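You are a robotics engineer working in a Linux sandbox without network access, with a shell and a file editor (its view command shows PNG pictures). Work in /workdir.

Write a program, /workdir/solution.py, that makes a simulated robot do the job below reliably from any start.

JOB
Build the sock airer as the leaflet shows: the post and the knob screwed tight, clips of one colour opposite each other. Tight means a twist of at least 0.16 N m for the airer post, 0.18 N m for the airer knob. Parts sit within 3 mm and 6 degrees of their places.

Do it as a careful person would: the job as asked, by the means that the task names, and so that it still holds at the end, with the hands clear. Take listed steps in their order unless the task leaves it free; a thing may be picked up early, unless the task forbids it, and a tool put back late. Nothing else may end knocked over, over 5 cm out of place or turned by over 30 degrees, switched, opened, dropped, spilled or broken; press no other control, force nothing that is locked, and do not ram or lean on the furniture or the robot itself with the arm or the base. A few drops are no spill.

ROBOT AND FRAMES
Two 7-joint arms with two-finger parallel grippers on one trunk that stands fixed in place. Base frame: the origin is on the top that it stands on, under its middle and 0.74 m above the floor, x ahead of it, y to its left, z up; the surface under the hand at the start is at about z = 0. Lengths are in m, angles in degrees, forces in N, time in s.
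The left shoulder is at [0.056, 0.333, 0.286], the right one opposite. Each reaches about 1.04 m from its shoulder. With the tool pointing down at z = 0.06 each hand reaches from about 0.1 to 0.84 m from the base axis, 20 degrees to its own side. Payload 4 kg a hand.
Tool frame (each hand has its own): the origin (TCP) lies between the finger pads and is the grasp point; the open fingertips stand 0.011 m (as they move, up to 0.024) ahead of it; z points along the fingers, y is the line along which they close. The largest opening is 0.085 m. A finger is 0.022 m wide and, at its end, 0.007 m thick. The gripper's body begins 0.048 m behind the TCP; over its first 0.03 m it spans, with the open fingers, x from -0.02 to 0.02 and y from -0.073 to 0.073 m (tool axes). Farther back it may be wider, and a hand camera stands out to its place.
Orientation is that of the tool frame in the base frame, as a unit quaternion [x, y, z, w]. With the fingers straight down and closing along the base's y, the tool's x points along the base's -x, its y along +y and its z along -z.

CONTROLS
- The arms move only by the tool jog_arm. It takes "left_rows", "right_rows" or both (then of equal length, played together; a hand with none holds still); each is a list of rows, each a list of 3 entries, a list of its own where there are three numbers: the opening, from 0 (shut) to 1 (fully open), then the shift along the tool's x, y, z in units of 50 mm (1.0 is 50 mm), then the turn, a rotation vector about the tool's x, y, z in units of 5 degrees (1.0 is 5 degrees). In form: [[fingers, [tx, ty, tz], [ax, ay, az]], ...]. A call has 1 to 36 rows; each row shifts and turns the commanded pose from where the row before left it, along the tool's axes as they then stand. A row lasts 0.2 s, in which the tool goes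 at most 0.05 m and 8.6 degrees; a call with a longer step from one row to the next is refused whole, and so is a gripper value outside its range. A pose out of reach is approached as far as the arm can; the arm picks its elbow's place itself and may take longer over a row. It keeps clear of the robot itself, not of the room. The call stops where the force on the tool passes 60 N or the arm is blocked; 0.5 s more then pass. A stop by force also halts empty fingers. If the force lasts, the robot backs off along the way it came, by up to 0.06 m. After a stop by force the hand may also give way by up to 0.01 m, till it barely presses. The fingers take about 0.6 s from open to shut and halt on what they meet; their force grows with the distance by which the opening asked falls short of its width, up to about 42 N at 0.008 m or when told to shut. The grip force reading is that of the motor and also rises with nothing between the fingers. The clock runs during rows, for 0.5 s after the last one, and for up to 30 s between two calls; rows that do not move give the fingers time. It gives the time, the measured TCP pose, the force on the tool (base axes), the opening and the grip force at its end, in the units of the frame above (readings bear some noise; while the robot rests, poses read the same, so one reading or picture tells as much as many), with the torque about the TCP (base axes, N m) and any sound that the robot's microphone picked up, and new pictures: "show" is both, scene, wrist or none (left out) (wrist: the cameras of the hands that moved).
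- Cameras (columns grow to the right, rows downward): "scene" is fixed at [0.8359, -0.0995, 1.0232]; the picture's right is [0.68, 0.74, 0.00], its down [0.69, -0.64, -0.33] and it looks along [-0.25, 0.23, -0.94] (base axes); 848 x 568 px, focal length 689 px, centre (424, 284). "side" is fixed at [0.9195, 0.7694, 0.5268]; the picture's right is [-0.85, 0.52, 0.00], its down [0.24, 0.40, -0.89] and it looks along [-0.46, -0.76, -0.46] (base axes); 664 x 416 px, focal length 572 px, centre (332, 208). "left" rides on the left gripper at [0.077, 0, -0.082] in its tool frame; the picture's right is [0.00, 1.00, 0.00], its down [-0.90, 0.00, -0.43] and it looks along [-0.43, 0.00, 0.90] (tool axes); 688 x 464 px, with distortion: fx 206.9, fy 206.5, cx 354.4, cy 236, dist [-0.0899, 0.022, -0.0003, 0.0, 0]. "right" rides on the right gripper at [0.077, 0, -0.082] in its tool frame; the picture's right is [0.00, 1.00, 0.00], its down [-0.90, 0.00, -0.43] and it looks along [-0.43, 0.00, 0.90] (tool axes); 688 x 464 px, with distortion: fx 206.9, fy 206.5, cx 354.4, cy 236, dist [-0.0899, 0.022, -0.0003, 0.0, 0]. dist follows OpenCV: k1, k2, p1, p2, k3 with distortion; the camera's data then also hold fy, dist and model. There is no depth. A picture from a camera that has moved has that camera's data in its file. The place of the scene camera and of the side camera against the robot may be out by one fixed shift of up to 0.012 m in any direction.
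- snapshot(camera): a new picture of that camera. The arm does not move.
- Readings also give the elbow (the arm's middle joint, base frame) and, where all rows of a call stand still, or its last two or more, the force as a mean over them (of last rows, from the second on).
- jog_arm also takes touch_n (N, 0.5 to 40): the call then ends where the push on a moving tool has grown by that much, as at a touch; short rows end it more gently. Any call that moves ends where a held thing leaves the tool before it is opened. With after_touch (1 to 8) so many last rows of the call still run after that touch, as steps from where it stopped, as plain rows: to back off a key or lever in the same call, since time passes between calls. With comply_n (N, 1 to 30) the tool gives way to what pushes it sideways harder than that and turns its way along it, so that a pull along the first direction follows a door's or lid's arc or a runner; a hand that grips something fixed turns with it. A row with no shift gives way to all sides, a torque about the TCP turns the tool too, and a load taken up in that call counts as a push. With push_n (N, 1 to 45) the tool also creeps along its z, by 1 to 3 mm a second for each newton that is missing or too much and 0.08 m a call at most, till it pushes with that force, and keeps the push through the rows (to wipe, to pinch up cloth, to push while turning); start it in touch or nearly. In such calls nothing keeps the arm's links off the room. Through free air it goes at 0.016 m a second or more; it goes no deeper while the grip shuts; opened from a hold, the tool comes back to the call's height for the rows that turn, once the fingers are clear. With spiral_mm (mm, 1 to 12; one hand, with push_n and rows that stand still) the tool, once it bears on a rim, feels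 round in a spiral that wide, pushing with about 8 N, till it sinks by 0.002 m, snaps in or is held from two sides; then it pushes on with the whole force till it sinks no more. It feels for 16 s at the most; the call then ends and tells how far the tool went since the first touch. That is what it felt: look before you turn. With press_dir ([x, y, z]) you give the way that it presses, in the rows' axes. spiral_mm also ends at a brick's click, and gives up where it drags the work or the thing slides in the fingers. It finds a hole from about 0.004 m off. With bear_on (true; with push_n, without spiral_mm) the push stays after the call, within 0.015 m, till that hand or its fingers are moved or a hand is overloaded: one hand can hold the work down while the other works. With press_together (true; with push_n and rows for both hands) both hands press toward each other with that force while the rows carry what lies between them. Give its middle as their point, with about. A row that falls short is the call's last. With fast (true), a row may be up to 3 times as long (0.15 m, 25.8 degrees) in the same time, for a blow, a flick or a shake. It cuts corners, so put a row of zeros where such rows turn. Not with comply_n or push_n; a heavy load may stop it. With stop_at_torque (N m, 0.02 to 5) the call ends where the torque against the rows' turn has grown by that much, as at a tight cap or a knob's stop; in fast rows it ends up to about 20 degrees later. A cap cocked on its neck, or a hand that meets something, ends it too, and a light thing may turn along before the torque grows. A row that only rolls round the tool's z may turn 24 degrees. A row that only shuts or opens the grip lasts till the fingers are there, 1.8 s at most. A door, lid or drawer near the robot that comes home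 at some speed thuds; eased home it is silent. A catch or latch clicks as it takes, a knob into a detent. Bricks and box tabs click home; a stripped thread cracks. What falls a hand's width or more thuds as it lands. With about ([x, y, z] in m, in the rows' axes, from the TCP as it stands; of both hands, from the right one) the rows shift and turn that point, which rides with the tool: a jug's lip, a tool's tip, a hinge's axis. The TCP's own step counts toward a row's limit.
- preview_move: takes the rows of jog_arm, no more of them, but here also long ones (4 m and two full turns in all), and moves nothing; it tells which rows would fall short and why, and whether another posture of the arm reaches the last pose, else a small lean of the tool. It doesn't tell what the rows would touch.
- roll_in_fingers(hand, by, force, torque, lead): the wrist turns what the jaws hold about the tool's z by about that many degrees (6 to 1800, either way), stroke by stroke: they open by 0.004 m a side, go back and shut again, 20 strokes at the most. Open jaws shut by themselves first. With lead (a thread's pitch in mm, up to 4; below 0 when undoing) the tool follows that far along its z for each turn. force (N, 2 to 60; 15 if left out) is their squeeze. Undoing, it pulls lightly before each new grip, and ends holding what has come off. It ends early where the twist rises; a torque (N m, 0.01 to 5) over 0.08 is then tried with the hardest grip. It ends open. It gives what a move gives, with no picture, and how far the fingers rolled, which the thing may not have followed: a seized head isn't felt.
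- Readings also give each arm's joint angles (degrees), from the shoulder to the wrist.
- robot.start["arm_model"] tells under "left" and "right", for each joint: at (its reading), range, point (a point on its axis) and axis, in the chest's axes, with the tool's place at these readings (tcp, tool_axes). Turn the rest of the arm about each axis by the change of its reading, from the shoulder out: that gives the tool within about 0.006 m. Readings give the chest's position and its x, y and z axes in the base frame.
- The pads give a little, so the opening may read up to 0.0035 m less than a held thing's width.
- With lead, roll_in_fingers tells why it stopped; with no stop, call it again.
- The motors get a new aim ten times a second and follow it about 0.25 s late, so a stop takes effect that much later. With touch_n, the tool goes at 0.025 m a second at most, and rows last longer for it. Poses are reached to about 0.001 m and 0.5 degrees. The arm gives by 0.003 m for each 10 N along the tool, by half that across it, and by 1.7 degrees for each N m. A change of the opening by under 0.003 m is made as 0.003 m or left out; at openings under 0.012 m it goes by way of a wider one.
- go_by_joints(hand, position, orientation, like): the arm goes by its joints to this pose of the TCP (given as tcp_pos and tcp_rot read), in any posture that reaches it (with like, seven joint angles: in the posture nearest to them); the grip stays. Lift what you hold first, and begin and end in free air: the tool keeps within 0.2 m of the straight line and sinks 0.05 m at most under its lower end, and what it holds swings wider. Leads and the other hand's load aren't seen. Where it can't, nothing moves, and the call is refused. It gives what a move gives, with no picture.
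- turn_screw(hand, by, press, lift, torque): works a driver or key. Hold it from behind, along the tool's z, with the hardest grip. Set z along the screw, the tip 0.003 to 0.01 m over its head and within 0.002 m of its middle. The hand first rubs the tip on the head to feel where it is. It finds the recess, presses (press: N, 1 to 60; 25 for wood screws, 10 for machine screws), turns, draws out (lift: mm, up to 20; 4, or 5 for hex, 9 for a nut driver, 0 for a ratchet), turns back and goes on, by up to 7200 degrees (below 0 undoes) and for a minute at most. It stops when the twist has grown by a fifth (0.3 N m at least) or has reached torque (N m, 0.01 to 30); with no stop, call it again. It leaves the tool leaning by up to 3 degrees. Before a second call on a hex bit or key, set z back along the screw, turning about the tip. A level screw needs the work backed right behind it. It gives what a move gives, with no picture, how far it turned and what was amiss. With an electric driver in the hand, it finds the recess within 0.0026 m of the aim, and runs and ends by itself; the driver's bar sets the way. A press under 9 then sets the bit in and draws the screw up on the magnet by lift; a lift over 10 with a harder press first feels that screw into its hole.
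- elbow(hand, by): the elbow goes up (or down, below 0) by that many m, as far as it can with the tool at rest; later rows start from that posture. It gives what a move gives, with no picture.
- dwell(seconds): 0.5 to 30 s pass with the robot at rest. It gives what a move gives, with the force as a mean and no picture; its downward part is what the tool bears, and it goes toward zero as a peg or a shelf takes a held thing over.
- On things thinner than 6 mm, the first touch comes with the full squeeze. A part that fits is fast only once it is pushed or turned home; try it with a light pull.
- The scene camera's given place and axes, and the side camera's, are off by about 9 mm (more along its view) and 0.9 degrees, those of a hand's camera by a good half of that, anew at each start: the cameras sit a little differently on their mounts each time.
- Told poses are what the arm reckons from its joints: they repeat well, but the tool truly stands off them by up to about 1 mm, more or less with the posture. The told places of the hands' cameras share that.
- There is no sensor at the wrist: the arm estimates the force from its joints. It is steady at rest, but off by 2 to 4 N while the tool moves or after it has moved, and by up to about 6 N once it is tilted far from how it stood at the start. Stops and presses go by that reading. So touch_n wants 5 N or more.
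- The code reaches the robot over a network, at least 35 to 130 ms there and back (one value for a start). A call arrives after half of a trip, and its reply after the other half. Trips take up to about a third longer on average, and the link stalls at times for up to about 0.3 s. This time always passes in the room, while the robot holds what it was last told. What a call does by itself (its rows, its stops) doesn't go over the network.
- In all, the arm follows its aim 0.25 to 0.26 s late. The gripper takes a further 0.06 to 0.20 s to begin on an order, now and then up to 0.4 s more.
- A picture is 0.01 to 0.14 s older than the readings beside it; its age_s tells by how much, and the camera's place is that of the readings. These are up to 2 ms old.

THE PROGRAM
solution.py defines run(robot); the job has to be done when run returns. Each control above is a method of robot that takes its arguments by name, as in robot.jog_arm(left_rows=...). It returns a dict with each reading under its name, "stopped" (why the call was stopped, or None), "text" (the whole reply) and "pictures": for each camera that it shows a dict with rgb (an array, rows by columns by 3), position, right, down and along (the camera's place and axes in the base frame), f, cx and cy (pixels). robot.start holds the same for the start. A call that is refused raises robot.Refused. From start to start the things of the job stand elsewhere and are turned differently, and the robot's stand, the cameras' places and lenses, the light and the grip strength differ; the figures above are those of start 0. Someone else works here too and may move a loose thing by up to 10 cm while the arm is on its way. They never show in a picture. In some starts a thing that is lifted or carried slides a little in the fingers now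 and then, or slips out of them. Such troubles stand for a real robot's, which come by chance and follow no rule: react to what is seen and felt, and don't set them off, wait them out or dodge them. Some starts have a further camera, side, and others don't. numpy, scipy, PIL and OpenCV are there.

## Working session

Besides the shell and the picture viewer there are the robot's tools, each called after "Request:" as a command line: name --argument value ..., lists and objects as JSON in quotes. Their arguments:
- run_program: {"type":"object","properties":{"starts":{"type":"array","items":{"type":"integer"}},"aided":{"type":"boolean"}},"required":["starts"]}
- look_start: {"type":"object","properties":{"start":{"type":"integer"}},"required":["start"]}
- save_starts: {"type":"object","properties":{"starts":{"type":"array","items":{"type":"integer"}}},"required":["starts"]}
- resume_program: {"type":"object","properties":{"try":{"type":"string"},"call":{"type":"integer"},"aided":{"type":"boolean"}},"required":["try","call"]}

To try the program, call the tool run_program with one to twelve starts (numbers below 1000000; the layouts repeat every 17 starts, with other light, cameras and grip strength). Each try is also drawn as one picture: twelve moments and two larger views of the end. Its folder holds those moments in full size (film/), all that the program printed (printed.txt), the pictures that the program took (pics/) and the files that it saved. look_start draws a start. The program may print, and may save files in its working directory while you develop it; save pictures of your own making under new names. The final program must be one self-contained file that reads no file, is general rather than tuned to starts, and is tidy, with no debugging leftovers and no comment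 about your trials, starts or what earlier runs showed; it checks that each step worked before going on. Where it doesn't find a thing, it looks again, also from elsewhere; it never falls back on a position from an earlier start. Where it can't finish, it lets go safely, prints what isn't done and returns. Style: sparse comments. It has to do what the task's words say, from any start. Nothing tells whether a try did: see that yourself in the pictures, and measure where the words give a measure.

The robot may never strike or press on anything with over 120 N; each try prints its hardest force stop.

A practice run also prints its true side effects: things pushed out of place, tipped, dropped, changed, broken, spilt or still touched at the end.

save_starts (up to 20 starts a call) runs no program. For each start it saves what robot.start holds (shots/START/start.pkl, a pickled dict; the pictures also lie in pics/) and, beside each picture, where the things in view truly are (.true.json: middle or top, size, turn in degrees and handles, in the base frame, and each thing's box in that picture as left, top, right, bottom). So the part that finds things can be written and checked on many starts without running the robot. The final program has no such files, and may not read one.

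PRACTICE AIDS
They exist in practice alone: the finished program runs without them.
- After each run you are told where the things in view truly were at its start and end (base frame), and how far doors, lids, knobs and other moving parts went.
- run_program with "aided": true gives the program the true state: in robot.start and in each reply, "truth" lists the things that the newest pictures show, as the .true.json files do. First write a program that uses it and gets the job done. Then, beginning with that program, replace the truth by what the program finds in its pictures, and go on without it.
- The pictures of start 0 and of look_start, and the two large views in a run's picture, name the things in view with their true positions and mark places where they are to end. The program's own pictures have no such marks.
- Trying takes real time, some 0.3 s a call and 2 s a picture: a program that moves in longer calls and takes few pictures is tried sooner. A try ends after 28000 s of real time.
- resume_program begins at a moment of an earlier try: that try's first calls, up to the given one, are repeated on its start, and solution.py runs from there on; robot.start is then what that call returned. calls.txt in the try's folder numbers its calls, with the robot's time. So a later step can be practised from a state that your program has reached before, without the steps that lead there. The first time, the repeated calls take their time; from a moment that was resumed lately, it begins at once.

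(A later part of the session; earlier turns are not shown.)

```bash
cd /workdir; cat src/b_parts.py; cat src/c_hand.py
```

```text
# ---------------------------------------------------------------- the parts, z up from their bottom

FLOOR, RACK = 4, 74
BOSS, STUD_TOP, COLLAR, HUB_TOP, ARM_TOP, DISC_TOP, POST_TOP, KNOB_TOP = 28, 42, 118, 138, 148, 158, 172, 197
SOCKET, EYE = 18, 85

FOOT_PROFILE = [(62, 0), (64, 2), (64, 11.5), (61, 14.5), (14, 16.5), (14, BOSS)]
POST_PROFILE = [(10.5, 0), (11, 0.5), (11, 68.2), (14.8, 68.2), (14.8, 88.5), (13.5, 90), (6, 90), (6, 126.7),
                (4.7, 128), (3.7, 128), (3.7, 144)]
CAP_PROFILE = [(12.7, 66), (13, 68.7), (13, 74.5), (11, 78)]

FOOT = Shape().lathe(*FOOT_PROFILE, (4.7, BOSS), (4.7, STUD_TOP)).ring(14, BOSS)
POST = Shape().lathe(*POST_PROFILE).ring(11, 18)
HUB = Shape().box((-28, -28, 0), (28, 28, 20)).square(0, 0, 20, 28).square(0, 0, 20, 6.3)
ARM = Shape().box((-6, -6.5, 18), (74, 6.5, 28)).box((-5, -5, 0), (5, 5, 18)).lathe((14, 18), (14, 28), x=EYE)
ARM.ring(9.5, 28, EYE).line((-6, -6.5, 28), (-6, 6.5, 28))
DISC = Shape().lathe((26.8, 0), (26.8, 8.8), (26, 10)).ring(6.25, 10)
KNOB = Shape().lathe((14.5, 0), (15.1, 2.5), (14.9, 19), (13.1, 21)).ring(13.1, 21)
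CAP = Shape().lathe(*CAP_PROFILE)
CLIP = Shape().lathe(*CAP_PROFILE).ring(11, 78).box((-2.5, -5, 0), (2.5, 5, 50))
for side in (-1, 1):
    HUB.square(SOCKET * side, 0, 20, 5.3).square(0, SOCKET * side, 20, 5.3)
    ARM.line((-6, 6.5 * side, 28), (72, 6.5 * side, 28))
    CLIP.line((2.5 * side, -5, 0), (2.5 * side, 5, 0), 1.0)
    CLIP.line((2.5 * side, -5, 0), (6.2 * side, -5, 45), 4.0).line((2.5 * side, 5, 0), (6.2 * side, 5, 45), 4.0)
ARM_SEATS = [yaw(90 * number) @ shift(SOCKET, 0, ARM_TOP - 28) for number in range(4)]


def cross_of(arm_seats):
    """The lock disc and the arms under it, as one shape that stands on the table."""
    shape = Shape().lathe((26.8, ARM_TOP), (26.8, DISC_TOP - 1.2), (26, DISC_TOP))
    for seat in arm_seats:
        shape.join(ARM, seat)
    return shape


# ---------------------------------------------------------------- moving

CLEAR = 235  # TCP height at which empty fingers pass over everything
FULL_GAP, PALM = 85, 48
WRIST, REACH = 310, 708  # from the TCP back to the wrist; from the shoulder to the wrist


def heading_of(tool):
    return bearing(tool[:2, 1]) - 90


def raised(pose, height):
    return shift(z=max(0, height - pose[2, 3])) @ pose


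def ahead(tool, distance):
    """The tool pose moved level along its heading."""
    return frame(carry(yaw(heading_of(tool)), (distance, 0, 0))) @ tool


class Hand:
    def __init__(self, robot, side):
        self.robot, self.side = robot, side
        self.mount, self.skew, self.opening = np.zeros(6), np.eye(4), 1.0
        self.load, self.held, self.width, self.source = None, np.eye(4), 0.0, None
        self.read(robot.start)
        self.bracket = inv(self.pose) @ camera_pose(robot.start['pictures'][side])
        model = robot.start['arm_model'][side]
        self.shoulder = 1000 * np.add(model['point'][1], robot.start['chest position'])
        self.roll_sign = -np.sign(np.dot(model['axis'][6], model['tool_axes'][2]))
        self.first_joints = self.joints

    def read(self, reply):
        def get(name):
            return np.array(reply[f'{self.side}_{name}'], float)

        self.aim = self.pose = frame(1000 * get('tcp_pos'), Rotation.from_quat(get('tcp_rot')).as_matrix()) @ self.skew
        self.gap, self.joints = 1000 * get('width'), get('joint angles')
        self.elbow = 1000 * get('elbow')[2]
        self.force, self.torque, self.stopped = get('force'), get('torque'), reply['stopped']

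    def call(self, control, **arguments):
        try:
            self.read(getattr(self.robot, control)(**arguments))
        except self.robot.Refused as refusal:
            raise Trouble(f'{control} was refused: {refusal}') from refusal

    def rest(self):
        self.call('dwell', seconds=0.6)

    def play(self, poses, **options):
        """Goes through the poses, one a row. True if nothing stopped the hand."""
        for start in range(0, len(poses), 36):
            rows, aim = [], self.aim
            for pose in poses[start:start + 36]:
                step = untwist(self.skew @ inv(aim) @ pose @ inv(self.skew))
                rows.append([self.opening, (step[:3] / 50).tolist(), (step[3:] / 5).tolist()])
                aim = pose
            self.call('jog_arm', **{f'{self.side}_rows': rows}, **options)
            if self.load and self.gap < self.width - 5:
                raise Trouble(f'the part has left the {self.side} hand')
            if self.stopped:
                return False
            if self.is_at(aim, 3):
                self.aim = aim
        return True

    def outward(self, point):
        return bearing(np.subtract(point[:2], self.shoulder[:2]))

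    def wrist_roll(self, tool):
        """About where the last joint stands at this pose."""
        return wrap(180 + self.roll_sign * (heading_of(tool) - self.outward(tool[:3, 3])))

    def overreach(self, tool):
        wrist = carry(tool, (0, 0, -WRIST)) - self.shoulder
        return max(0, norm(wrist[:2]) - np.sqrt(max(0, REACH ** 2 - wrist[2] ** 2)))

    def within_reach(self, tool):
        return frame(carry(yaw(self.outward(tool[:3, 3])), (-self.overreach(tool), 0, 0))) @ tool

    def path(self, goal, stride):
        start = self.aim
        turn = wrap(heading_of(goal) - heading_of(start))
        both = self.joints[4] + self.joints[6]
        roll = both + wrap(self.wrist_roll(start) - both) - np.clip(self.joints[4], -35, 35)
        roll += self.roll_sign * (turn - wrap(self.outward(goal[:3, 3]) - self.outward(start[:3, 3])))
        if abs(roll) > 185 and abs(turn) > 12:
            turn -= 360 * self.roll_sign * np.sign(roll)
        rest = untwist(inv(yaw(turn) @ start) @ goal)[3:]
        run = goal[:3, 3] - start[:3, 3]
        count = int(max(1, np.ceil(norm(run) / stride), np.ceil((abs(turn) + norm(rest)) / 8.3)))
        return [frame(start[:3, 3] + part * run, (yaw(part * turn) @ start @ twist([0, 0, 0, *part * rest]))[:3, :3])
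                for part in np.arange(1, count + 1) / count]

    def is_at(self, goal, slack):
        off = untwist(inv(goal) @ self.pose)
        return norm(off[:3]) < slack and norm(off[3:]) < 0.6 * slack

    def glide(self, goal, stride, slack):
        if not self.play([self.within_reach(pose) for pose in self.path(goal, stride) + [goal]]):
            raise Trouble(f'the {self.side} hand was stopped: {self.stopped}')
        return self.is_at(self.within_reach(goal), slack)

    def move(self, goal, stride=38):
        """A straight move through free air."""
        for _ in range(3):
            if self.glide(goal, stride, 2.8):
                return
            self.aim = self.pose
        raise Trouble(f'the {self.side} hand does not get where it should')

    def rise(self, height, stride=38):
        if self.pose[2, 3] < height - 2:
            self.move(raised(self.aim, height), stride)

    def travel(self, goal, height=CLEAR):
        """Up to a safe height, across, and down to the goal."""
        self.rise(height)
        above = raised(goal, max(height, self.aim[2, 3]))
        if not self.glide(above, 38, 12):
            self.unwind()
            self.glide(above, 38, 12)
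        if not self.is_at(self.within_reach(above), 12) or (self.joints[5] < 0 and tilt(above) > 170):
            self.untangle(self.within_reach(raised(above, height + 50)))
        if self.elbow < 470:
            self.call('elbow', hand=self.side, by=0.1)
        if not self.is_at(goal, 2.5):
            self.move(goal)

    def unwind(self):
        """Rolls the wrist back from the end of its range."""
        if abs(self.joints[6]) > 170:
            self.play([self.aim @ yaw(self.roll_sign * np.sign(self.joints[6]) * angle) for angle in range(8, 48, 8)])

    def untangle(self, goal):
        self.unwind()
        self.glide(raised(self.pose, goal[2, 3]), 38, 12)
        like = self.first_joints.copy()
        like[6] = wrap(self.wrist_roll(goal) - like[4])
        self.call('go_by_joints', hand=self.side, position=(goal[:3, 3] / 1000).tolist(),
                  orientation=Rotation.from_matrix(goal[:3, :3]).as_quat().tolist(), like=like.tolist())

    def feel(self, goal, stride, push=6):
        """Moves gently toward the goal. True if it got there without touching anything."""
        return self.play(self.path(goal, stride), touch_n=push)

    def set_gap(self, gap):
        self.opening = float(np.clip(gap / FULL_GAP, 0, 1))
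        self.play([self.aim] * 2)

    def withdraw(self):
        self.aim = self.pose
        self.move(shift(z=25) @ self.aim, 10)

    def let_go(self, slack):
        self.load = None
        self.set_gap(self.gap + slack)
        self.withdraw()

    def get_clear(self):
        """Rises after a mishap, with the part if the fingers still have it."""
        self.rest()
        if self.gap < self.width - 5:
            self.load = None
        if not self.load and self.opening == 0:
            self.set_gap(self.gap + 12)
        if self.pose[2, 3] < CLEAR - 5:
            self.glide(shift(z=25) @ self.pose, 10, 3)
            if self.pose[2, 3] > 150:
                self.unwind()
            self.rise(CLEAR)

    def put_back(self):
        if self.load:
            self.travel(shift(z=70) @ self.source, CLEAR + 70)
            self.feel(self.source, 2)
            self.let_go(10)

    def snap(self):
        """Takes a picture; from then on the tool's pose is reckoned from the camera's."""
        self.rest()
        view = View(self.robot.snapshot(camera=self.side)['pictures'][self.side], self.bracket, self.gap, self.mount)
        self.skew = self.skew @ inv(self.pose) @ view.tool
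        self.aim = self.pose = view.tool
        return view

    def easy_heading(self, point, headings=range(0, 360, 15)):
        """Of these headings, the nearest one that leaves the wrist room to turn."""
        def effort(heading):
            roll = self.wrist_roll(pointing((*point[:2], 0), heading))
            return abs(roll - self.wrist_roll(self.pose)) + 9 * max(0, abs(roll) - 105)

        return min(headings, key=effort)

    def look(self, point, distance, heading=None, height=CLEAR, lead=0.12):
        """A picture from this far above a point; lead is the slope of the line of sight."""
        heading = self.easy_heading(point) if heading is None else heading
        self.travel(pointing(point, heading) @ shift(-77 + lead * distance, 0, 82 - distance), height)
        return self.snap()

    def park(self):
        spot = (450, np.sign(self.shoulder[1]) * 490, 280)
        if norm(self.pose[:3, 3] - spot) > 10:
            self.travel(pointing(spot, self.easy_heading(spot)), 280)
```

```bash
cd /workdir; cat src/d_find.py
```

```text
# ---------------------------------------------------------------- finding

SLIDING = (6, 6, 0.5, 0, 0, 0)
TURNING = (6, 6, 0.5, 0, 0, 6)


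def best(found, least):
    """The poses among (pose, support) that are supported well enough, the best first."""
    return [pose for pose, support in sorted(found, key=lambda item: -item[1]) if support > least]


def lying(pose):
    return tilt(pose) > 45


def trays(view):
    return [cv2.boxPoints(cv2.minAreaRect(blob.astype(np.float32))) for blob in view.blobs('grey', 15, 25000, 90000)]


def floor_at(view, xy):
    return FLOOR * any(cv2.pointPolygonTest(tray, tuple(map(float, xy[:2])), False) > 0 for tray in trays(view))


def spot_upright(view, shape, colour, level, areas, z=None, among=(), turn=0):
    """Upright parts at height z or on the floor, whose colour shows best so far above their bottom."""
    found = []
    for blob in view.blobs(colour, level + (FLOOR if z is None else z), *areas)[:6]:
        middle = oblong(blob)[0]
        guess = place(middle, floor_at(view, middle) if z is None else z)
        found.append(fit(shape, guess, [view], (9, 9, 1 + view.depth_doubt, 0, 0, turn),
                         (14, 14, view.depth_doubt, 0, 0, turn), among=among))
    return best(found, 0.5)


def spot_foot(view):
    return spot_upright(view, FOOT, 'white', 12, (6000, 17000), 0)


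def spot_hub(view):
    return spot_upright(view, HUB, 'teal', 20, (1300, 7000), turn=45)


def spot_disc(view):
    return spot_upright(view, DISC, 'yellow', 10, (1200, 3800))


def refit_post(view, pose, span=5):
    if not lying(pose):
        return fit(POST, pose, [view], (9, 9, 2, 0, 0, 0), (2 * span, 2 * span, 0, 0, 0, 0))
    about = place(carry(pose, (0, 0, 60)), pose[2, 3], bearing(pose[:2, 2]))
    return fit(POST, pose, [view], (9, 9, 0.5, 0, 1, 9), (1.5 * span, span, 0, 0, 0, 1.5 * span), about)


def spot_post(view):
    guesses = []
    for blob in view.blobs('wood', 19, 500, 3500)[:3]:
        middle, heading = oblong(blob)[:2]
        guesses += [place(middle, floor_at(view, middle) + 13.3, heading + flip) @ pitch(87) @ shift(z=-43)
                    for flip in (0, 180)]
    guesses += [place(oblong(blob)[0], FLOOR) for blob in view.blobs('wood', FLOOR + 43, 80, 2500)[:3]]
    return best([refit_post(view, guess, 7) for guess in guesses], 0.5)


def refit_knob(view, pose, span=4):
    if not lying(pose):
        return fit(KNOB, pose, [view], SLIDING, (span, span, 0, 0, 0, 0))
    about = frame(carry(pose, (0, 0, 10)))
    return fit(KNOB, pose, [view], (6, 6, 0.5, 0, 0, 20), (span, span, 0, 0, 0, 25), about)


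def spot_knob(view):
    guesses = []
    for blob in view.blobs('teal', 22, 250, 1800)[:3]:
        middle = oblong(blob)[0]
        floor = floor_at(view, middle)
        guesses += [place(middle, floor)]
        guesses += [place(middle, floor + 15, heading) @ pitch(90) @ shift(z=-10) for heading in range(0, 360, 45)]
    return best([refit_knob(view, guess, 6) for guess in guesses], 0.4)


def loop_heading(view, axis):
    """The heading of the bare wire loop on the knob, seen from straight above."""
    turn, radius = np.meshgrid(np.radians(np.arange(0, 360, 6)), np.arange(3, 9.5))
    points = np.dstack([axis[0] + radius * np.cos(turn), axis[1] + radius * np.sin(turn), KNOB_TOP - 3 + 0 * turn])
    saturation = cv2.cvtColor(np.maximum(view.sample(view.rgb, view.pixels(points)), 0), cv2.COLOR_RGB2HSV)[..., 1]
    return np.angle(-(saturation * np.exp(2j * turn)).sum(), deg=True) / 2


def spot_arms(view, among):
    found = []
    for blob in view.blobs('white', RACK + 10, 700, 3200)[:8]:
        middle, heading, length, _ = oblong(blob)
        if 85 < length < 130:
            guesses = [place(middle, RACK - 18, heading + flip) @ shift(-46.5) for flip in (0, 180)]
            found.append(max((fit(ARM, guess, [view], TURNING, (9, 6, 0, 0, 0, 9), guess @ shift(46.5), among)
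                              for guess in guesses), key=lambda item: item[1]))
    return best(found, 0.55)


def obstacles(view, own):
    """Points on the trays' rims and on the outlines of the parts other than the one at own."""
    points = [np.zeros((1, 2))]
    for corners in trays(view):
        corners += 3 * (corners.mean(0) - corners) / norm(corners[0] - corners.mean(0))
        points += [np.linspace(a, b, 100) for a, b in zip(corners, np.roll(corners, 1, 0))]
    for colour in ('teal', 'yellow', 'wood'):
        points += [blob for blob in view.blobs(colour, 18, 200, 7000)
                   if cv2.pointPolygonTest(blob.astype(np.float32), tuple(map(float, own[:2])), True) < -3]
    return np.concatenate(points)


def room(tool, gap, points):
    """How far the fingers stay from the nearest of these points."""
    tips = place(carry(tool, (0, 0, finger_reach(gap) - 6)), 0, heading_of(tool))
    x, y = np.abs(carry(inv(tips), np.c_[points, 0 * points[:, 0]])[:, :2]).T
    return np.maximum(x - 13, np.abs(y - gap / 2 - 2) - 6).min()
```

```bash
cd /workdir; sed -n 1,420p src/e_job.py
```

```text
# ---------------------------------------------------------------- the job

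POST_TRAY, MIDDLE, ARM_TRAY = (510, -280), (490, 0), (510, 300)
CLIP_COLOURS = ('blue', 'orange', 'blue', 'orange')
ATTEMPTS = 6
FIRM = 0.26  # N m, with a margin over what counts as tight


def pinch(point, heading, width, lean=0.0):
    """The tool pose whose fingertips, shut to this width, end at the point."""
    return pointing(point, heading, lean) @ shift(z=-finger_reach(width))


class Job:
    def __init__(self, robot):
        self.left, self.right = Hand(robot, 'left'), Hand(robot, 'right')
        self.axis, self.heading = np.array(MIDDLE, float), 0.0
        self.built = [(FOOT, np.eye(4))]
        self.mark, self.top = (FOOT, 0), RACK + 15
        self.cross, self.arm_seats = None, ARM_SEATS

    # ------------------------------------------------------------ looking

    def base(self):
        return place(self.axis, 0, self.heading)

    def standing(self, *left_out):
        """What is built so far, where it now stands."""
        return [(shape, self.base() @ seat) for shape, seat in self.built if shape not in left_out]

    def make_way(self, hand):
        (self.left if hand is self.right else self.right).park()

    def find(self, hand, name, spot, near, z=0):
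        """Looks for a thing from one place after another; gives the view and the poses found."""
        self.make_way(hand)
        for aside in ((0, 0), (-50, 90), (-50, -90), (60, 0)):
            view = hand.look((*np.add(near[:2], aside), z), 317 - z)
            poses = spot(view)
            if poses:
                return view, poses
        raise Trouble(f'{name} is nowhere to be seen')

    def locate(self, views, spans=(8, 120), turn=8):
        """Finds the airer again by the part that shows its place best."""
        shape, z = self.mark
        turn *= shape in (HUB, self.cross)
        for span in spans:
            among = self.standing(shape, *(ARM, DISC) * (shape is self.cross)) if span < 20 else []
            pose, support = fit(shape, self.base() @ shift(z=z), views, (span + 3, span + 3, 0.7, 0, 0, turn),
                                (span, span, 0, 0, 0, turn * (span < 20)), among=among)
            if support > 0.5:
                self.axis, self.heading = pose[:2, 3], bearing(pose[:2, 0])
                return self.locate(views, (4,), turn) if span > 20 else None
        raise Trouble('the airer is not where it was')

    def look_at_airer(self, hand, heading=None, turn=8):
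        self.make_way(hand)
        view = hand.look((*self.axis, 0), 325, heading, lead=0)
        self.locate([view], turn=turn)
        return view

    def sits(self, view, shape, seat, slack=4.0):
        wanted = self.base() @ seat
        pose, support = fit(shape, wanted, [view], (1, 1, 3, 1.5, 1.5, 5), (2, 2, 0, 0, 0, 4), among=self.standing(shape))
        return support > 0.45 and abs(pose[2, 3] - wanted[2, 3]) < slack and tilt(pose) < 6

    def calibrate(self, hand, hub, lowest):
        """Finds how the hand's camera sits on its mount, from several views of the hub."""
        hand.mount[:] = 0
        views, seen, among = [], [], self.standing(HUB, FOOT)
        first = hand.easy_heading(hub[:3, 3], hand.outward(hub[:3, 3]) + np.array([-90, 90]))
        inward = carry(yaw(hand.outward(hub[:3, 3])), (-70, 0, 0))
        for turn, higher, aside in ((0, 110, 0), (0, 0, 0), (180, 0, 0), (180, 110, 0), (180, 55, 1)):
            hand.travel(pointing((*hub[:2, 3], lowest + higher) + aside * inward, first + turn), lowest)
            views.append(hand.snap())
            pose, support = fit(HUB, hub, views[-1:], (15, 15, 12, 0, 0, 5), (20, 20, 18, 0, 0, 0), among=among)
            if support < 0.5:
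                raise Trouble('the hub is not where it was')
            seen.append(pose[:3, 3] - hub[:3, 3])
        system = np.concatenate([np.c_[np.eye(3)[:, :2], -view.told[:3, :3]] for view in views])
        solution = np.linalg.lstsq(system, np.concatenate(seen), rcond=None)[0]
        hand.mount[:3] = solution[2:]
        if fit(HUB, shift(*solution[:2]) @ hub, views, (5, 5, 0.3, 0, 0, 5), among=among, mount=hand.mount)[1] < 0.72:
            raise Trouble('the views of the hub do not agree')

    def prepare_right(self):
        self.axis = self.find(self.right, 'the foot', spot_foot, self.axis)[1][0][:2, 3]
        view, (hub, *_) = self.find(self.right, 'the hub', spot_hub, POST_TRAY)
        posts = spot_post(view)
        self.calibrate(self.right, place(hub[:2, 3], floor_at(view, hub[:2, 3]), bearing(hub[:2, 0])),
                       100 if posts and lying(posts[0]) else 185)

    def prepare_left(self):
        self.look_at_airer(self.right)
        self.make_way(self.left)
        self.calibrate(self.left, self.base() @ shift(z=COLLAR), 200)

    # ------------------------------------------------------------ taking

    def grasp(self, hand, tool, width, slack, height):
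        """Closes the fingers at this pose. False if something was in their way."""
        hand.set_gap(width + slack)
        hand.travel(shift(z=28) @ tool, height)
        if not hand.feel(tool, 3, 7) and hand.pose[2, 3] > tool[2, 3] + 2:
            hand.rise(height)
            return False
        hand.set_gap(0)
        if not width - 4.5 < hand.gap < width + 2:
            raise Trouble('the fingers did not close on the part')
        return True

    def take(self, hand, shape, pose, grips, height, points=None):
        """Takes a part by the first of the grips (tool, width, slack) that has room."""
        if points is not None:
            grips = sorted(grips, key=lambda grip: -min(1.5, room(grip[0], grip[1] + grip[2], points)))
        for tool, width, slack in grips[:3]:
            if self.grasp(hand, tool, width, slack, height):
                hand.load, hand.held, hand.width, hand.source = shape, inv(hand.pose) @ pose, hand.gap, hand.pose
                return hand.move(shift(z=25) @ hand.aim, 8)
        raise Trouble('the fingers find no room beside the part')

    def take_round(self, hand, shape, pose, depth, width, points):
        headings = [hand.easy_heading(pose[:3, 3], heading_of(hand.pose) + np.array([k, k + 180]))
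                    for k in (0, 30, -30, 60, -60, 90)]
        grips = [(pinch(carry(pose, (0, 0, depth)), heading, width), width, 10) for heading in headings]
        self.take(hand, shape, pose, grips, 80, points)

    def take_post(self, hand):
        self.look_at_airer(hand)
        view, (pose, *_) = self.find(hand, 'the post', spot_post, POST_TRAY)
        if not lying(pose):
            heading = hand.easy_heading(pose[:3, 3])
            pose = self.confirmed(refit_post(hand.look(carry(pose, (0, 0, 90)), 200, heading, lead=0.3), pose))
            return self.take(hand, POST, pose, [(pointing(carry(pose, (0, 0, 99)), heading), 30, 16)], 190)
        points, floor = obstacles(view, carry(pose, (0, 0, 43))), floor_at(view, carry(pose, (0, 0, 60)))
        pose = self.confirmed(refit_post(hand.look(carry(pose, (0, 0, 65)), 170), pose))
        grips = [(ahead(pinch((*carry(pose, (0, 0, along))[:2], floor + 6.5), bearing(-pose[:2, 2]), width, -25), 4),
                  width, 7) for along, width in ((79, 30), (46, 22), (38, 22), (30, 22))]
        self.take(hand, POST, pose, grips, 110, points)
        hand.rise(200)

    def take_hub(self, hand):
        view, (pose, *_) = self.find(hand, 'the hub', spot_hub, POST_TRAY)
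        points = obstacles(view, pose[:3, 3])
        headings = [hand.easy_heading(pose[:3, 3], bearing(pose[:2, 0]) + np.array([k, k + 180])) for k in (0, 90)]
        view = hand.look(carry(pose, (0, 0, 20)), 150, headings[0])
        pose = self.confirmed(fit(HUB, pose, [view], TURNING, (5, 5, 0, 0, 0, 5)))
        headings = [heading + wrap(bearing(pose[:2, 0]) - heading, 90) for heading in headings]
        self.take(hand, HUB, pose, [(pinch(carry(pose, (0, 0, 3)), heading, 56), 56, 9) for heading in headings], 80, points)

    def take_arm(self, hand):
        poses = self.find(hand, 'an arm', lambda view: spot_arms(view, self.standing()), ARM_TRAY, RACK)[1]
        pose = min(poses, key=lambda pose: pose[0, 3])
        view = hand.look(carry(pose, (60, 0, 28)), 150, bearing(-pose[:2, 0]))
        pose = self.confirmed(fit(ARM, pose, [view], TURNING, (4, 4, 0, 0, 0, 0)))
        self.take(hand, ARM, pose, [(pinch(carry(pose, (5, 0, 19)), bearing(-pose[:2, 0]), 13), 13, 12)], 130)

    def take_disc(self, hand):
        view, (pose, *_) = self.find(hand, 'the lock disc', spot_disc, POST_TRAY)
        points = obstacles(view, pose[:3, 3])
        pose = self.confirmed(fit(DISC, pose, [hand.look(carry(pose, (0, 0, 10)), 150)], SLIDING, (5, 5, 0, 0, 0, 0)))
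        self.take_round(hand, DISC, pose, 1.3, 54, points)

    def take_knob(self, hand):
        view, (pose, *_) = self.find(hand, 'the knob', spot_knob, POST_TRAY)
        points, floor = obstacles(view, carry(pose, (0, 0, 10))), floor_at(view, carry(pose, (0, 0, 10)))
        poses = spot_knob(hand.look(carry(pose, (0, 0, 15)), 140))
        if not poses:
            raise Trouble('the knob is not where it was')
        pose = poses[0]
        if not lying(pose):
            return self.take_round(hand, KNOB, pose, 3, 30, points)
        tool = pinch((*carry(pose, (0, 0, 12))[:2], floor + 8), bearing(-pose[:2, 2]), 30, -35)
        self.take(hand, KNOB, pose, [(ahead(tool, 4), 30, 12)], 100)

    def take_clip(self, hand, colour, lean):
        def spot(view):
            return spot_upright(view, CAP, colour, 78, (300, 1100), RACK - 66, self.standing())

        pose = self.find(hand, f'a {colour} clip', spot, ARM_TRAY, RACK)[1][0]
        heading = hand.easy_heading(pose[:3, 3], (-90, 90))
        pose = self.confirmed(fit(CAP, pose, [hand.look(carry(pose, (0, 0, 78)), 140, heading)], SLIDING, (4, 4, 0, 0, 0, 0)))
        pose = place(pose[:2, 3], pose[2, 3], heading)
        tips = carry(pose, (0, 0, 67 + 11 * np.sin(np.radians(lean))))
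        self.take(hand, CLIP, pose, [(ahead(pinch(tips, heading, 26, lean), -lean / 5), 26, 10)], 130)
        hand.move(shift(z=55) @ hand.aim, 12)

    @staticmethod
    def confirmed(found):
        if found[1] < 0.5:
            raise Trouble('a part is not where it was')
        return found[0]

    # ------------------------------------------------------------ setting

    def view_load(self, hand):
        """Takes a picture and finds the held part in it, also after it has slid between the pads."""
        view = hand.snap()
        pose, pads, among = view.tool @ hand.held, view.tool @ shift(z=15), self.standing()
        found = fit(hand.load, pose, [view], (0.7, 0.7, 0.7, 0.7, 0.7, 0.7), about=pads, among=among)
        for turn, enough in ((0, 0.85), (20, 0.55), (-20, 0.55)):
            if found[1] < enough:
                guess = pads @ pitch(turn) @ inv(pads) @ pose
                slid = fit(hand.load, guess, [view], (5, 0.7, 5, 0.7, 5, 0.7), (10, 0, 12, 0, 10, 0), pads, among)
                found = slid if slid[1] > found[1] + 0.06 else found
        if found[1] < 0.35:
            raise Trouble('the part is not in the fingers as it should be')
        hand.held = inv(view.tool) @ found[0]
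        view.screens.append((hand.load, found[0]))
        return view

    def set_in(self, hand, seat, entry, headings, press):
        """Lowers the held part onto its seat, which it begins to enter so far above it."""
        def tool_at(height):
            pivot = frame((self.base() @ seat)[:3, 3])
            tool = shift(z=height) @ self.base() @ seat @ inv(hand.held)
            return tool if heading is None else pivot @ yaw(heading - heading_of(tool)) @ inv(pivot) @ tool

        def seated():
            self.view_load(hand)
            note('depth', hand.pose[2, 3] - tool_at(0)[2, 3], hand.pose[:2, 3] - tool_at(0)[:2, 3], tilt(hand.pose @ hand.held))
            return hand.pose[2, 3] - tool_at(0)[2, 3] < 3

        lean, over = 180 - tilt(inv(hand.held)), max(entry, self.top - seat[2, 3]) + 18
        heading = None if headings is None else hand.easy_heading(self.axis, headings)
        if heading is not None and lean > 42:
            for heading in np.sign(hand.shoulder[1]) * np.array([70, 85, 100]):
                if not hand.overreach(shift(30) @ tool_at(over)):
                    break
        hand.travel(ahead(tool_at(over), 77 if lean < 42 else 150), tool_at(over)[2, 3])
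        first = self.view_load(hand)
        self.locate([first])
        hand.move(tool_at(over), 25)
        if over > entry + 30:
            hand.move(tool_at(entry + 18), 12)
        for _ in range(3):
            if not hand.feel(tool_at(entry + 5), 1.2):
                hand.move(shift(z=6) @ hand.aim, 3)
            view = self.view_load(hand)
            self.locate([view], (4,))
            self.locate([first, view], (2,), 2)
            off = untwist(inv(tool_at(entry + 5) @ hand.held) @ hand.pose @ hand.held)
            note('off', off)
            if norm(off[:2]) < 1.2 and norm(off[3:]) < 1.5:
                break
        hand.feel(tool_at(entry + 3), 0.25)
        if hand.feel(tool_at(entry - 4), 0.4):
            hand.feel(tool_at(-press), 1.2)
        if seated():
            return
        if press > 0:
            hand.play([hand.aim] * 5, push_n=8, spiral_mm=2.5, press_dir=(-hand.pose[2, :3]).tolist())
            note('spiral', hand.stopped)
        if not seated():
            hand.move(shift(z=tool_at(entry + 5)[2, 3] - hand.pose[2, 3]) @ hand.aim, 5)
            raise Trouble('the part does not go in')

    def mount(self, hand, take, shape, seat, entry, headings=None, press=5):
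        """Fetches a part, sets it on the airer and makes sure that it sits there."""
        if hand.load or hand.source is None or not self.sits(self.look_at_airer(hand), shape, seat):
            if not hand.load:
                take(hand)
            self.set_in(hand, seat, entry, headings, press)
            seat = place(seat[:2, 3], seat[2, 3], bearing((hand.pose @ hand.held)[:2, 0]) - self.heading)
            hand.let_go(8 if shape is ARM else 14)
            hand.move(shift(z=35) @ hand.aim)
            if not self.sits(hand.snap(), shape, seat):
                raise Trouble('the part does not sit in its place')
        hand.source = None
        self.built.append((shape, seat))

    # ------------------------------------------------------------ screwing

    def run_down(self, hand, tool):
        """Rolls the part down its thread till it bears."""
        if not self.grasp(hand, tool, 30, 14, CLEAR):
            raise Trouble('the fingers cannot get round the part')
        for _ in range(3):
            hand.call('roll_in_fingers', hand=hand.side, by=1440, force=20, torque=0.12, lead=1.5)
            if hand.stopped:
                break
        hand.set_gap(44)
        hand.withdraw()

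    def tighten(self, hand, tool, width):
        """Turns a part up to a firm twist. Where the pads or the foot slip first, the hand bears down as well."""
        if not self.grasp(hand, tool, width, 16, CLEAR):
            raise Trouble('the fingers cannot get round the part')
        for press in ({}, dict(push_n=20, bear_on=True)):
            if press:
                hand.play([hand.aim] * 6, **press)
                hand.opening = 0
                hand.play([hand.aim] * 4, **press)
            start = heading_of(hand.pose)
            hand.play([hand.aim @ yaw(angle) for angle in np.arange(1, 31) * 1.5], stop_at_torque=0.55, **press)
            loaded, halted = hand.torque[2], 'torque' in (hand.stopped or '')
            hand.set_gap(width + 16)
            note('twist', wrap(start - heading_of(hand.pose)), loaded, hand.torque[2], halted)
            if halted or loaded - hand.torque[2] > FIRM:
                return hand.withdraw()
        raise Trouble('the part does not get tight')

    def settle(self, hand, shape, z):
        """Notes that the last part is screwed down to this height, and checks it."""
        hand.move(shift(z=35) @ hand.aim)
        self.built[-1] = (shape, shift(z=z))
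        if not self.sits(hand.snap(), shape, shift(z=z), 3):
            raise Trouble('the part is not screwed down')

    # ------------------------------------------------------------ the steps

    def set_post(self):
        self.mount(self.right, self.take_post, POST, shift(z=BOSS + 5), STUD_TOP - BOSS - 5, range(0, 360, 15))
        self.top = POST_TOP + 5

    def screw_post(self):
        hand, heading = self.right, self.right.outward(self.axis) + 180
        self.look_at_airer(hand, heading)
        self.run_down(hand, pointing((*self.axis, COLLAR + 14), heading))
        self.look_at_airer(hand, heading + 30)
        self.tighten(hand, pointing((*self.axis, POST_TOP - PALM + 6), heading + 30), 30)
        self.settle(hand, POST, BOSS)

    def set_hub(self):
        self.heading = self.left.outward(self.axis) + 45
        self.mount(self.right, self.take_hub, HUB, shift(z=COLLAR), POST_TOP - COLLAR, self.heading + np.arange(0, 360, 90))
        self.built[-1], self.mark = (HUB, shift(z=COLLAR)), (HUB, COLLAR)

    def set_arm(self, number):
        self.mount(self.left, self.take_arm, ARM, ARM_SEATS[number], 18)

    def set_disc(self):
        self.mount(self.right, self.take_disc, DISC, shift(z=ARM_TOP + 0.7), POST_TOP - ARM_TOP,
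                   self.heading + np.arange(45, 360, 90))
        self.mark = (DISC, ARM_TOP + 0.7)

    def set_knob(self):
        self.mount(self.right, self.take_knob, KNOB, shift(z=DISC_TOP + 3), POST_TOP - DISC_TOP - 3, range(0, 360, 15))
        self.top = KNOB_TOP + 3

    def screw_knob(self):
        hand, heading = self.right, self.right.outward(self.axis) + 180
        self.look_at_airer(hand, heading)
        self.run_down(hand, pinch((*self.axis, DISC_TOP + 6), heading, 30))
        wire = loop_heading(self.look_at_airer(hand, heading), self.axis)
        self.tighten(hand, pinch((*self.axis, DISC_TOP + 23.5), heading + 30 + wrap(wire - heading - 30, 180), 4), 4.5)
        self.settle(hand, KNOB, DISC_TOP)

    def arm_skews(self, hand):
        """Finds the hub and tells how far each arm is turned in its socket."""
        self.mark = (HUB, COLLAR)
        view = self.look_at_airer(hand, turn=45 if self.cross is None else 8)
        self.arm_seats, among = [], self.standing(ARM)
        for seat in ARM_SEATS:
            pose = self.confirmed(fit(ARM, self.base() @ seat, [view], (0.4, 0.4, 0.5, 0, 0, 9), (0, 0, 0, 0, 0, 10), among=among))
            self.arm_seats.append(inv(self.base()) @ pose)
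        self.built = [part for part in self.built if part[0] is not ARM] + [(ARM, seat) for seat in self.arm_seats]
        self.cross = cross_of(self.arm_seats)
        self.mark = (self.cross, 0)
        return [wrap(bearing(seat[:2, 0]), 90) for seat in self.arm_seats]

    def align_arms(self):
        """Tightening the knob drags the arms round in their sockets, so they are pinched back into line."""
        hand = min((self.left, self.right), key=lambda hand: norm(hand.shoulder[:2] - self.axis) - 60 * (hand is self.left))
        for allowed in (1.5, 2.0, 2.5):
            skews = self.arm_skews(hand)
            note('skews', np.array(skews), self.axis, self.heading)
            if np.abs(skews).max() < allowed:
                return
            for seat, skew in zip(ARM_SEATS, skews):
                if abs(skew) > 1.5:
                    bar = self.base() @ seat @ shift(45, 0, 20)
                    heading = hand.easy_heading(bar[:3, 3], bearing(bar[:2, 0]) + np.array([0, 180]))
                    if self.grasp(hand, pinch(bar[:3, 3], heading, 13), 13, 22, CLEAR):
                        hand.let_go(22)
        if np.abs(self.arm_skews(hand)).max() > 3:
            raise Trouble('the arms do not stay in line')

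    def set_clip(self, number):
        hand, seat = self.left, self.arm_seats[number] @ shift(EYE, 0, 28 - 66)
        cap = carry(self.base() @ seat, (0, 0, 67 + 76))
        facing = hand.outward(cap) + 180
        lean = next((lean for lean in (0, 10, 20) if not hand.overreach(pinch(cap, facing, 26, lean))), 30)
        self.mount(hand, lambda hand: self.take_clip(hand, CLIP_COLOURS[number], lean), CLIP, seat, 66,
                   facing + np.array([0] if lean else [-60, 0, 60]), -1)

    def finish(self):
        self.align_arms()
        view = self.look_at_airer(self.left)
        caps = [carry(self.base() @ seat, (EYE, 0, 40)) for seat in self.arm_seats]
        for cap, colour in zip(caps, CLIP_COLOURS):
            if not any(norm(oblong(blob)[0] - cap[:2]) < 8 for blob in view.blobs(colour, cap[2], 250, 1100)):
                raise Trouble(f'a {colour} clip is not in its eye')
        self.left.park()

    def steps(self):
        return [('finding the parts', self.prepare_right),
                ('setting the post on the foot', self.set_post),
                ('screwing the post tight', self.screw_post),
                ('setting the hub', self.set_hub),
                ('finding the hub again', self.prepare_left),
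                *((f'setting arm {n + 1}', partial(self.set_arm, n)) for n in range(4)),
                ('setting the lock disc', self.set_disc),
                ('setting the knob', self.set_knob),
                ('screwing the knob tight', self.screw_knob),
                ('lining up the arms', self.align_arms),
                *((f'hanging clip {n + 1}', partial(self.set_clip, n)) for n in range(4)),
                ('the last check', self.finish)]

    def persist(self, step):
        for attempt in range(ATTEMPTS):
            try:
                for hand in (self.left, self.right) if attempt else ():
                    hand.get_clear()
                return step()
            except Trouble as trouble:
                note('TROUBLE', trouble)
```

```bash
cd /workdir; sed -n '421,$p' src/e_job.py; cat dev.py; cat lg.sh
```

```text
                if attempt == ATTEMPTS - 1:
                    raise

    def give_up(self):
        for hand in (self.left, self.right):
            for action in (hand.get_clear, hand.put_back, hand.park):
                try:
                    action()
                except Trouble as trouble:
                    print(trouble)


def run(robot):
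    job = Job(robot)
    steps = job.steps()
    for number, (_, step) in enumerate(steps):
        try:
            job.persist(step)
        except Trouble as trouble:
            job.give_up()
            print(f'Stopped, as {trouble}. Not done:', ', '.join(name for name, _ in steps[number:]))
            return
    print('The airer is built.')
# development harness: runs src/*.py with logging, saved views and checkpoints
import sys,glob,pickle,re,time,traceback,os
import numpy as np
sys.path.insert(0,'/workdir')
np.set_printoptions(precision=2,suppress=True,linewidth=220)
G={}
def load(root='/workdir/src'):
    for f in sorted(glob.glob(root+'/[a-z]_*.py')): exec(compile(open(f).read(),f,'exec'),G)
    return G
LOG=[]; STATE={'calls':0,'time':0,'pics':0}
def extra(r): return ' | '.join(l for l in r['text'].split('\n') if l and not re.match(r'(left|right)_|chest|time',l))[:400]
def fmt(a):
    if isinstance(a,dict) and 'text' in a: return extra(a)
    if isinstance(a,(float,np.floating)): return f'{a:.2f}'
    return str(a)
def log(*a):
    LOG.append(f"[{STATE['calls']} t{STATE['time']:.0f} p{STATE['pics']}] "+' '.join(map(fmt,a)))
    open('log.txt','a').write(LOG[-1]+'\n')
class Wrap:
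    def __init__(s,r): s._r=r; s.start=r.start; s.Refused=r.Refused
    def __getattr__(s,n):
        f=getattr(s._r,n)
        def g(**k):
            STATE['calls']+=1; r=f(**k); STATE['time']=r.get('time',STATE['time'])
            if n=='dwell': pass
            elif n!='snapshot':
                h='left' if 'left_rows' in k or k.get('hand')=='left' else 'right'
                o={a:b for a,b in k.items() if 'rows' not in a and a not in('hand','position','orientation','like','press_dir')}
                log('   ',n,h[0],len(k.get(h+'_rows',[])),o or '',np.array(r[h+'_tcp_pos'])*1000,'F',r[h+'_force'],'Tz',r[h+'_torque'][2],'w',round(r[h+'_width']*1000,1),'q',np.round(r[h+'_joint angles']).astype(int),r['stopped'] or '',*( [r] if re.search('sound|heard|thud|click|crack',r['text']) else []))
            else: STATE['last']=r
            return r
        return g
def instrument():
    G['note']=lambda *a:log('NOTE',*a)
    H=G['Hand']; snap=H.snap
    def mysnap(self):
        v=snap(self); STATE['pics']+=1; v.n=STATE['pics']; p=dict(STATE['last']['pictures'][self.side]); p.pop('rgb')
        pickle.dump(dict(pic=p,jpg=G['cv2'].imencode('.png',STATE['last']['pictures'][self.side]['rgb'])[1],tool=self.pose,bracket=self.bracket,gap=self.gap,mount=self.mount.copy(),side=self.side,joints=self.joints,truth=STATE['last'].get('truth')),open(f'v{v.n:03d}.pkl','wb')); return v
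    H.snap=mysnap
    fit=G['fit']; names={id(v):k for k,v in G.items() if isinstance(v,G['Shape'])}
    def myfit(shape,pose,views,sigma,*a,**k):
        p,s=fit(shape,pose,views,sigma,*a,**k); d=G['untwist'](np.linalg.inv(pose)@p)
        log('  fit',names.get(id(shape),'CROSS'),[v.n for v in views],f'{s:.2f}',p[:3,3],'tilt',G['tilt'](p),'hd',G['bearing'](p[:2,0]),'d',d,*(['mount',k['mount']] if k.get('mount') is not None else []))
        FITS.append((names.get(id(shape),'CROSS'),[v.n for v in views],p,s,pose)); return p,s
    G['fit']=myfit
FITS=[]
def pack(job):
    names={id(v):k for k,v in G.items() if isinstance(v,G['Shape'])}
    d={k:v for k,v in job.__dict__.items() if k not in('left','right','built','mark','cross')}; d['mark']=(names.get(id(job.mark[0]),'CROSS'),job.mark[1])
    d['built']=[(names[id(s)],p) for s,p in getattr(job,'built',[])]
    d['hands']={h:{k:getattr(getattr(job,h),k) for k in('mount','opening','first_joints','bracket','skew')} for h in('left','right')}
    return d
def make(robot,ck=None,at=None):
    load(); instrument()
    if ck:
        st=pickle.load(open(ck,'rb')); am=st['arm_model']; r=robot.dwell(seconds=0.5); r['arm_model']=am; r['pictures']={h:dict(position=[0,0,0],right=[1,0,0],down=[0,1,0],along=[0,0,1]) for h in('left','right')}; robot.start=r
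        STATE['calls']=(at or st['calls'])+1
    w=Wrap(robot); job=G['Job'](w)
    if ck:
        d=st['job']
        for h,v in d.pop('hands').items(): getattr(job,h).__dict__.update(v); getattr(job,h).read(r)
        b=d.pop('built'); job.__dict__.update(d); job.cross=G['cross_of'](job.arm_seats) if job.mark[0]=='CROSS' else None; job.mark=(G.get(job.mark[0],job.cross),job.mark[1])
        if b: job.built=[(G[n],p) for n,p in b]
    return job,w
def checkpoint(job,w,name):
    pickle.dump(dict(job=pack(job),calls=STATE['calls'],arm_model=w.start['arm_model']),open(f'ck_{name}.pkl','wb'))
def main(robot,first=0,last=99,ck=None,after=None,at=None):
    job,w=make(robot,ck,at)
    try:
        for i,(name,step) in enumerate(job.steps()):
            if first<=i<=last:
                checkpoint(job,w,i); log('STEP',i,name); job.persist(step)
            if i==last+1: checkpoint(job,w,i); log('STEP',i)
        if after: after(job,w)
    except Exception as e:
        log('FAIL',repr(e),traceback.format_exc().split('\n')[-7:-1] if not isinstance(e,G['Trouble']) else [l.strip()[-40:] for l in traceback.format_exc().split('\n') if 'File' in l])
    pickle.dump(FITS,open('fits.pkl','wb'))
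    print('\n'.join(l for l in LOG if re.search('FAIL|TROUBLE',l))[:1500]); print(LOG[-1][:40])
#!/bin/bash
# lg.sh RUN[.START] [first call [last call [grep [width]]]] : compact log
r=${1%%.*}; s=${1#*.}; [ "$s" = "$1" ] && s='*'
f=$(ls -d /workdir/runs/$(printf %03d $r)_start$s | head -1)/log.txt
awk -v a="${2:-0}" -v b="${3:-99999}" '{n=substr($1,2)+0} n>=a && n<=b' $f | sed -E 's/ +/ /g; s/\[ /[/g; s/ \]/]/g; s/jog_arm/j/; s/stopped in row ([0-9]+) \([a-z]+ hand\): the (force|torque)[^;]*;[^[]*/STOP\1 /; s/ tilt 0.00//' | grep -E "${4:-.}" | cut -c1-${5:-230}
```

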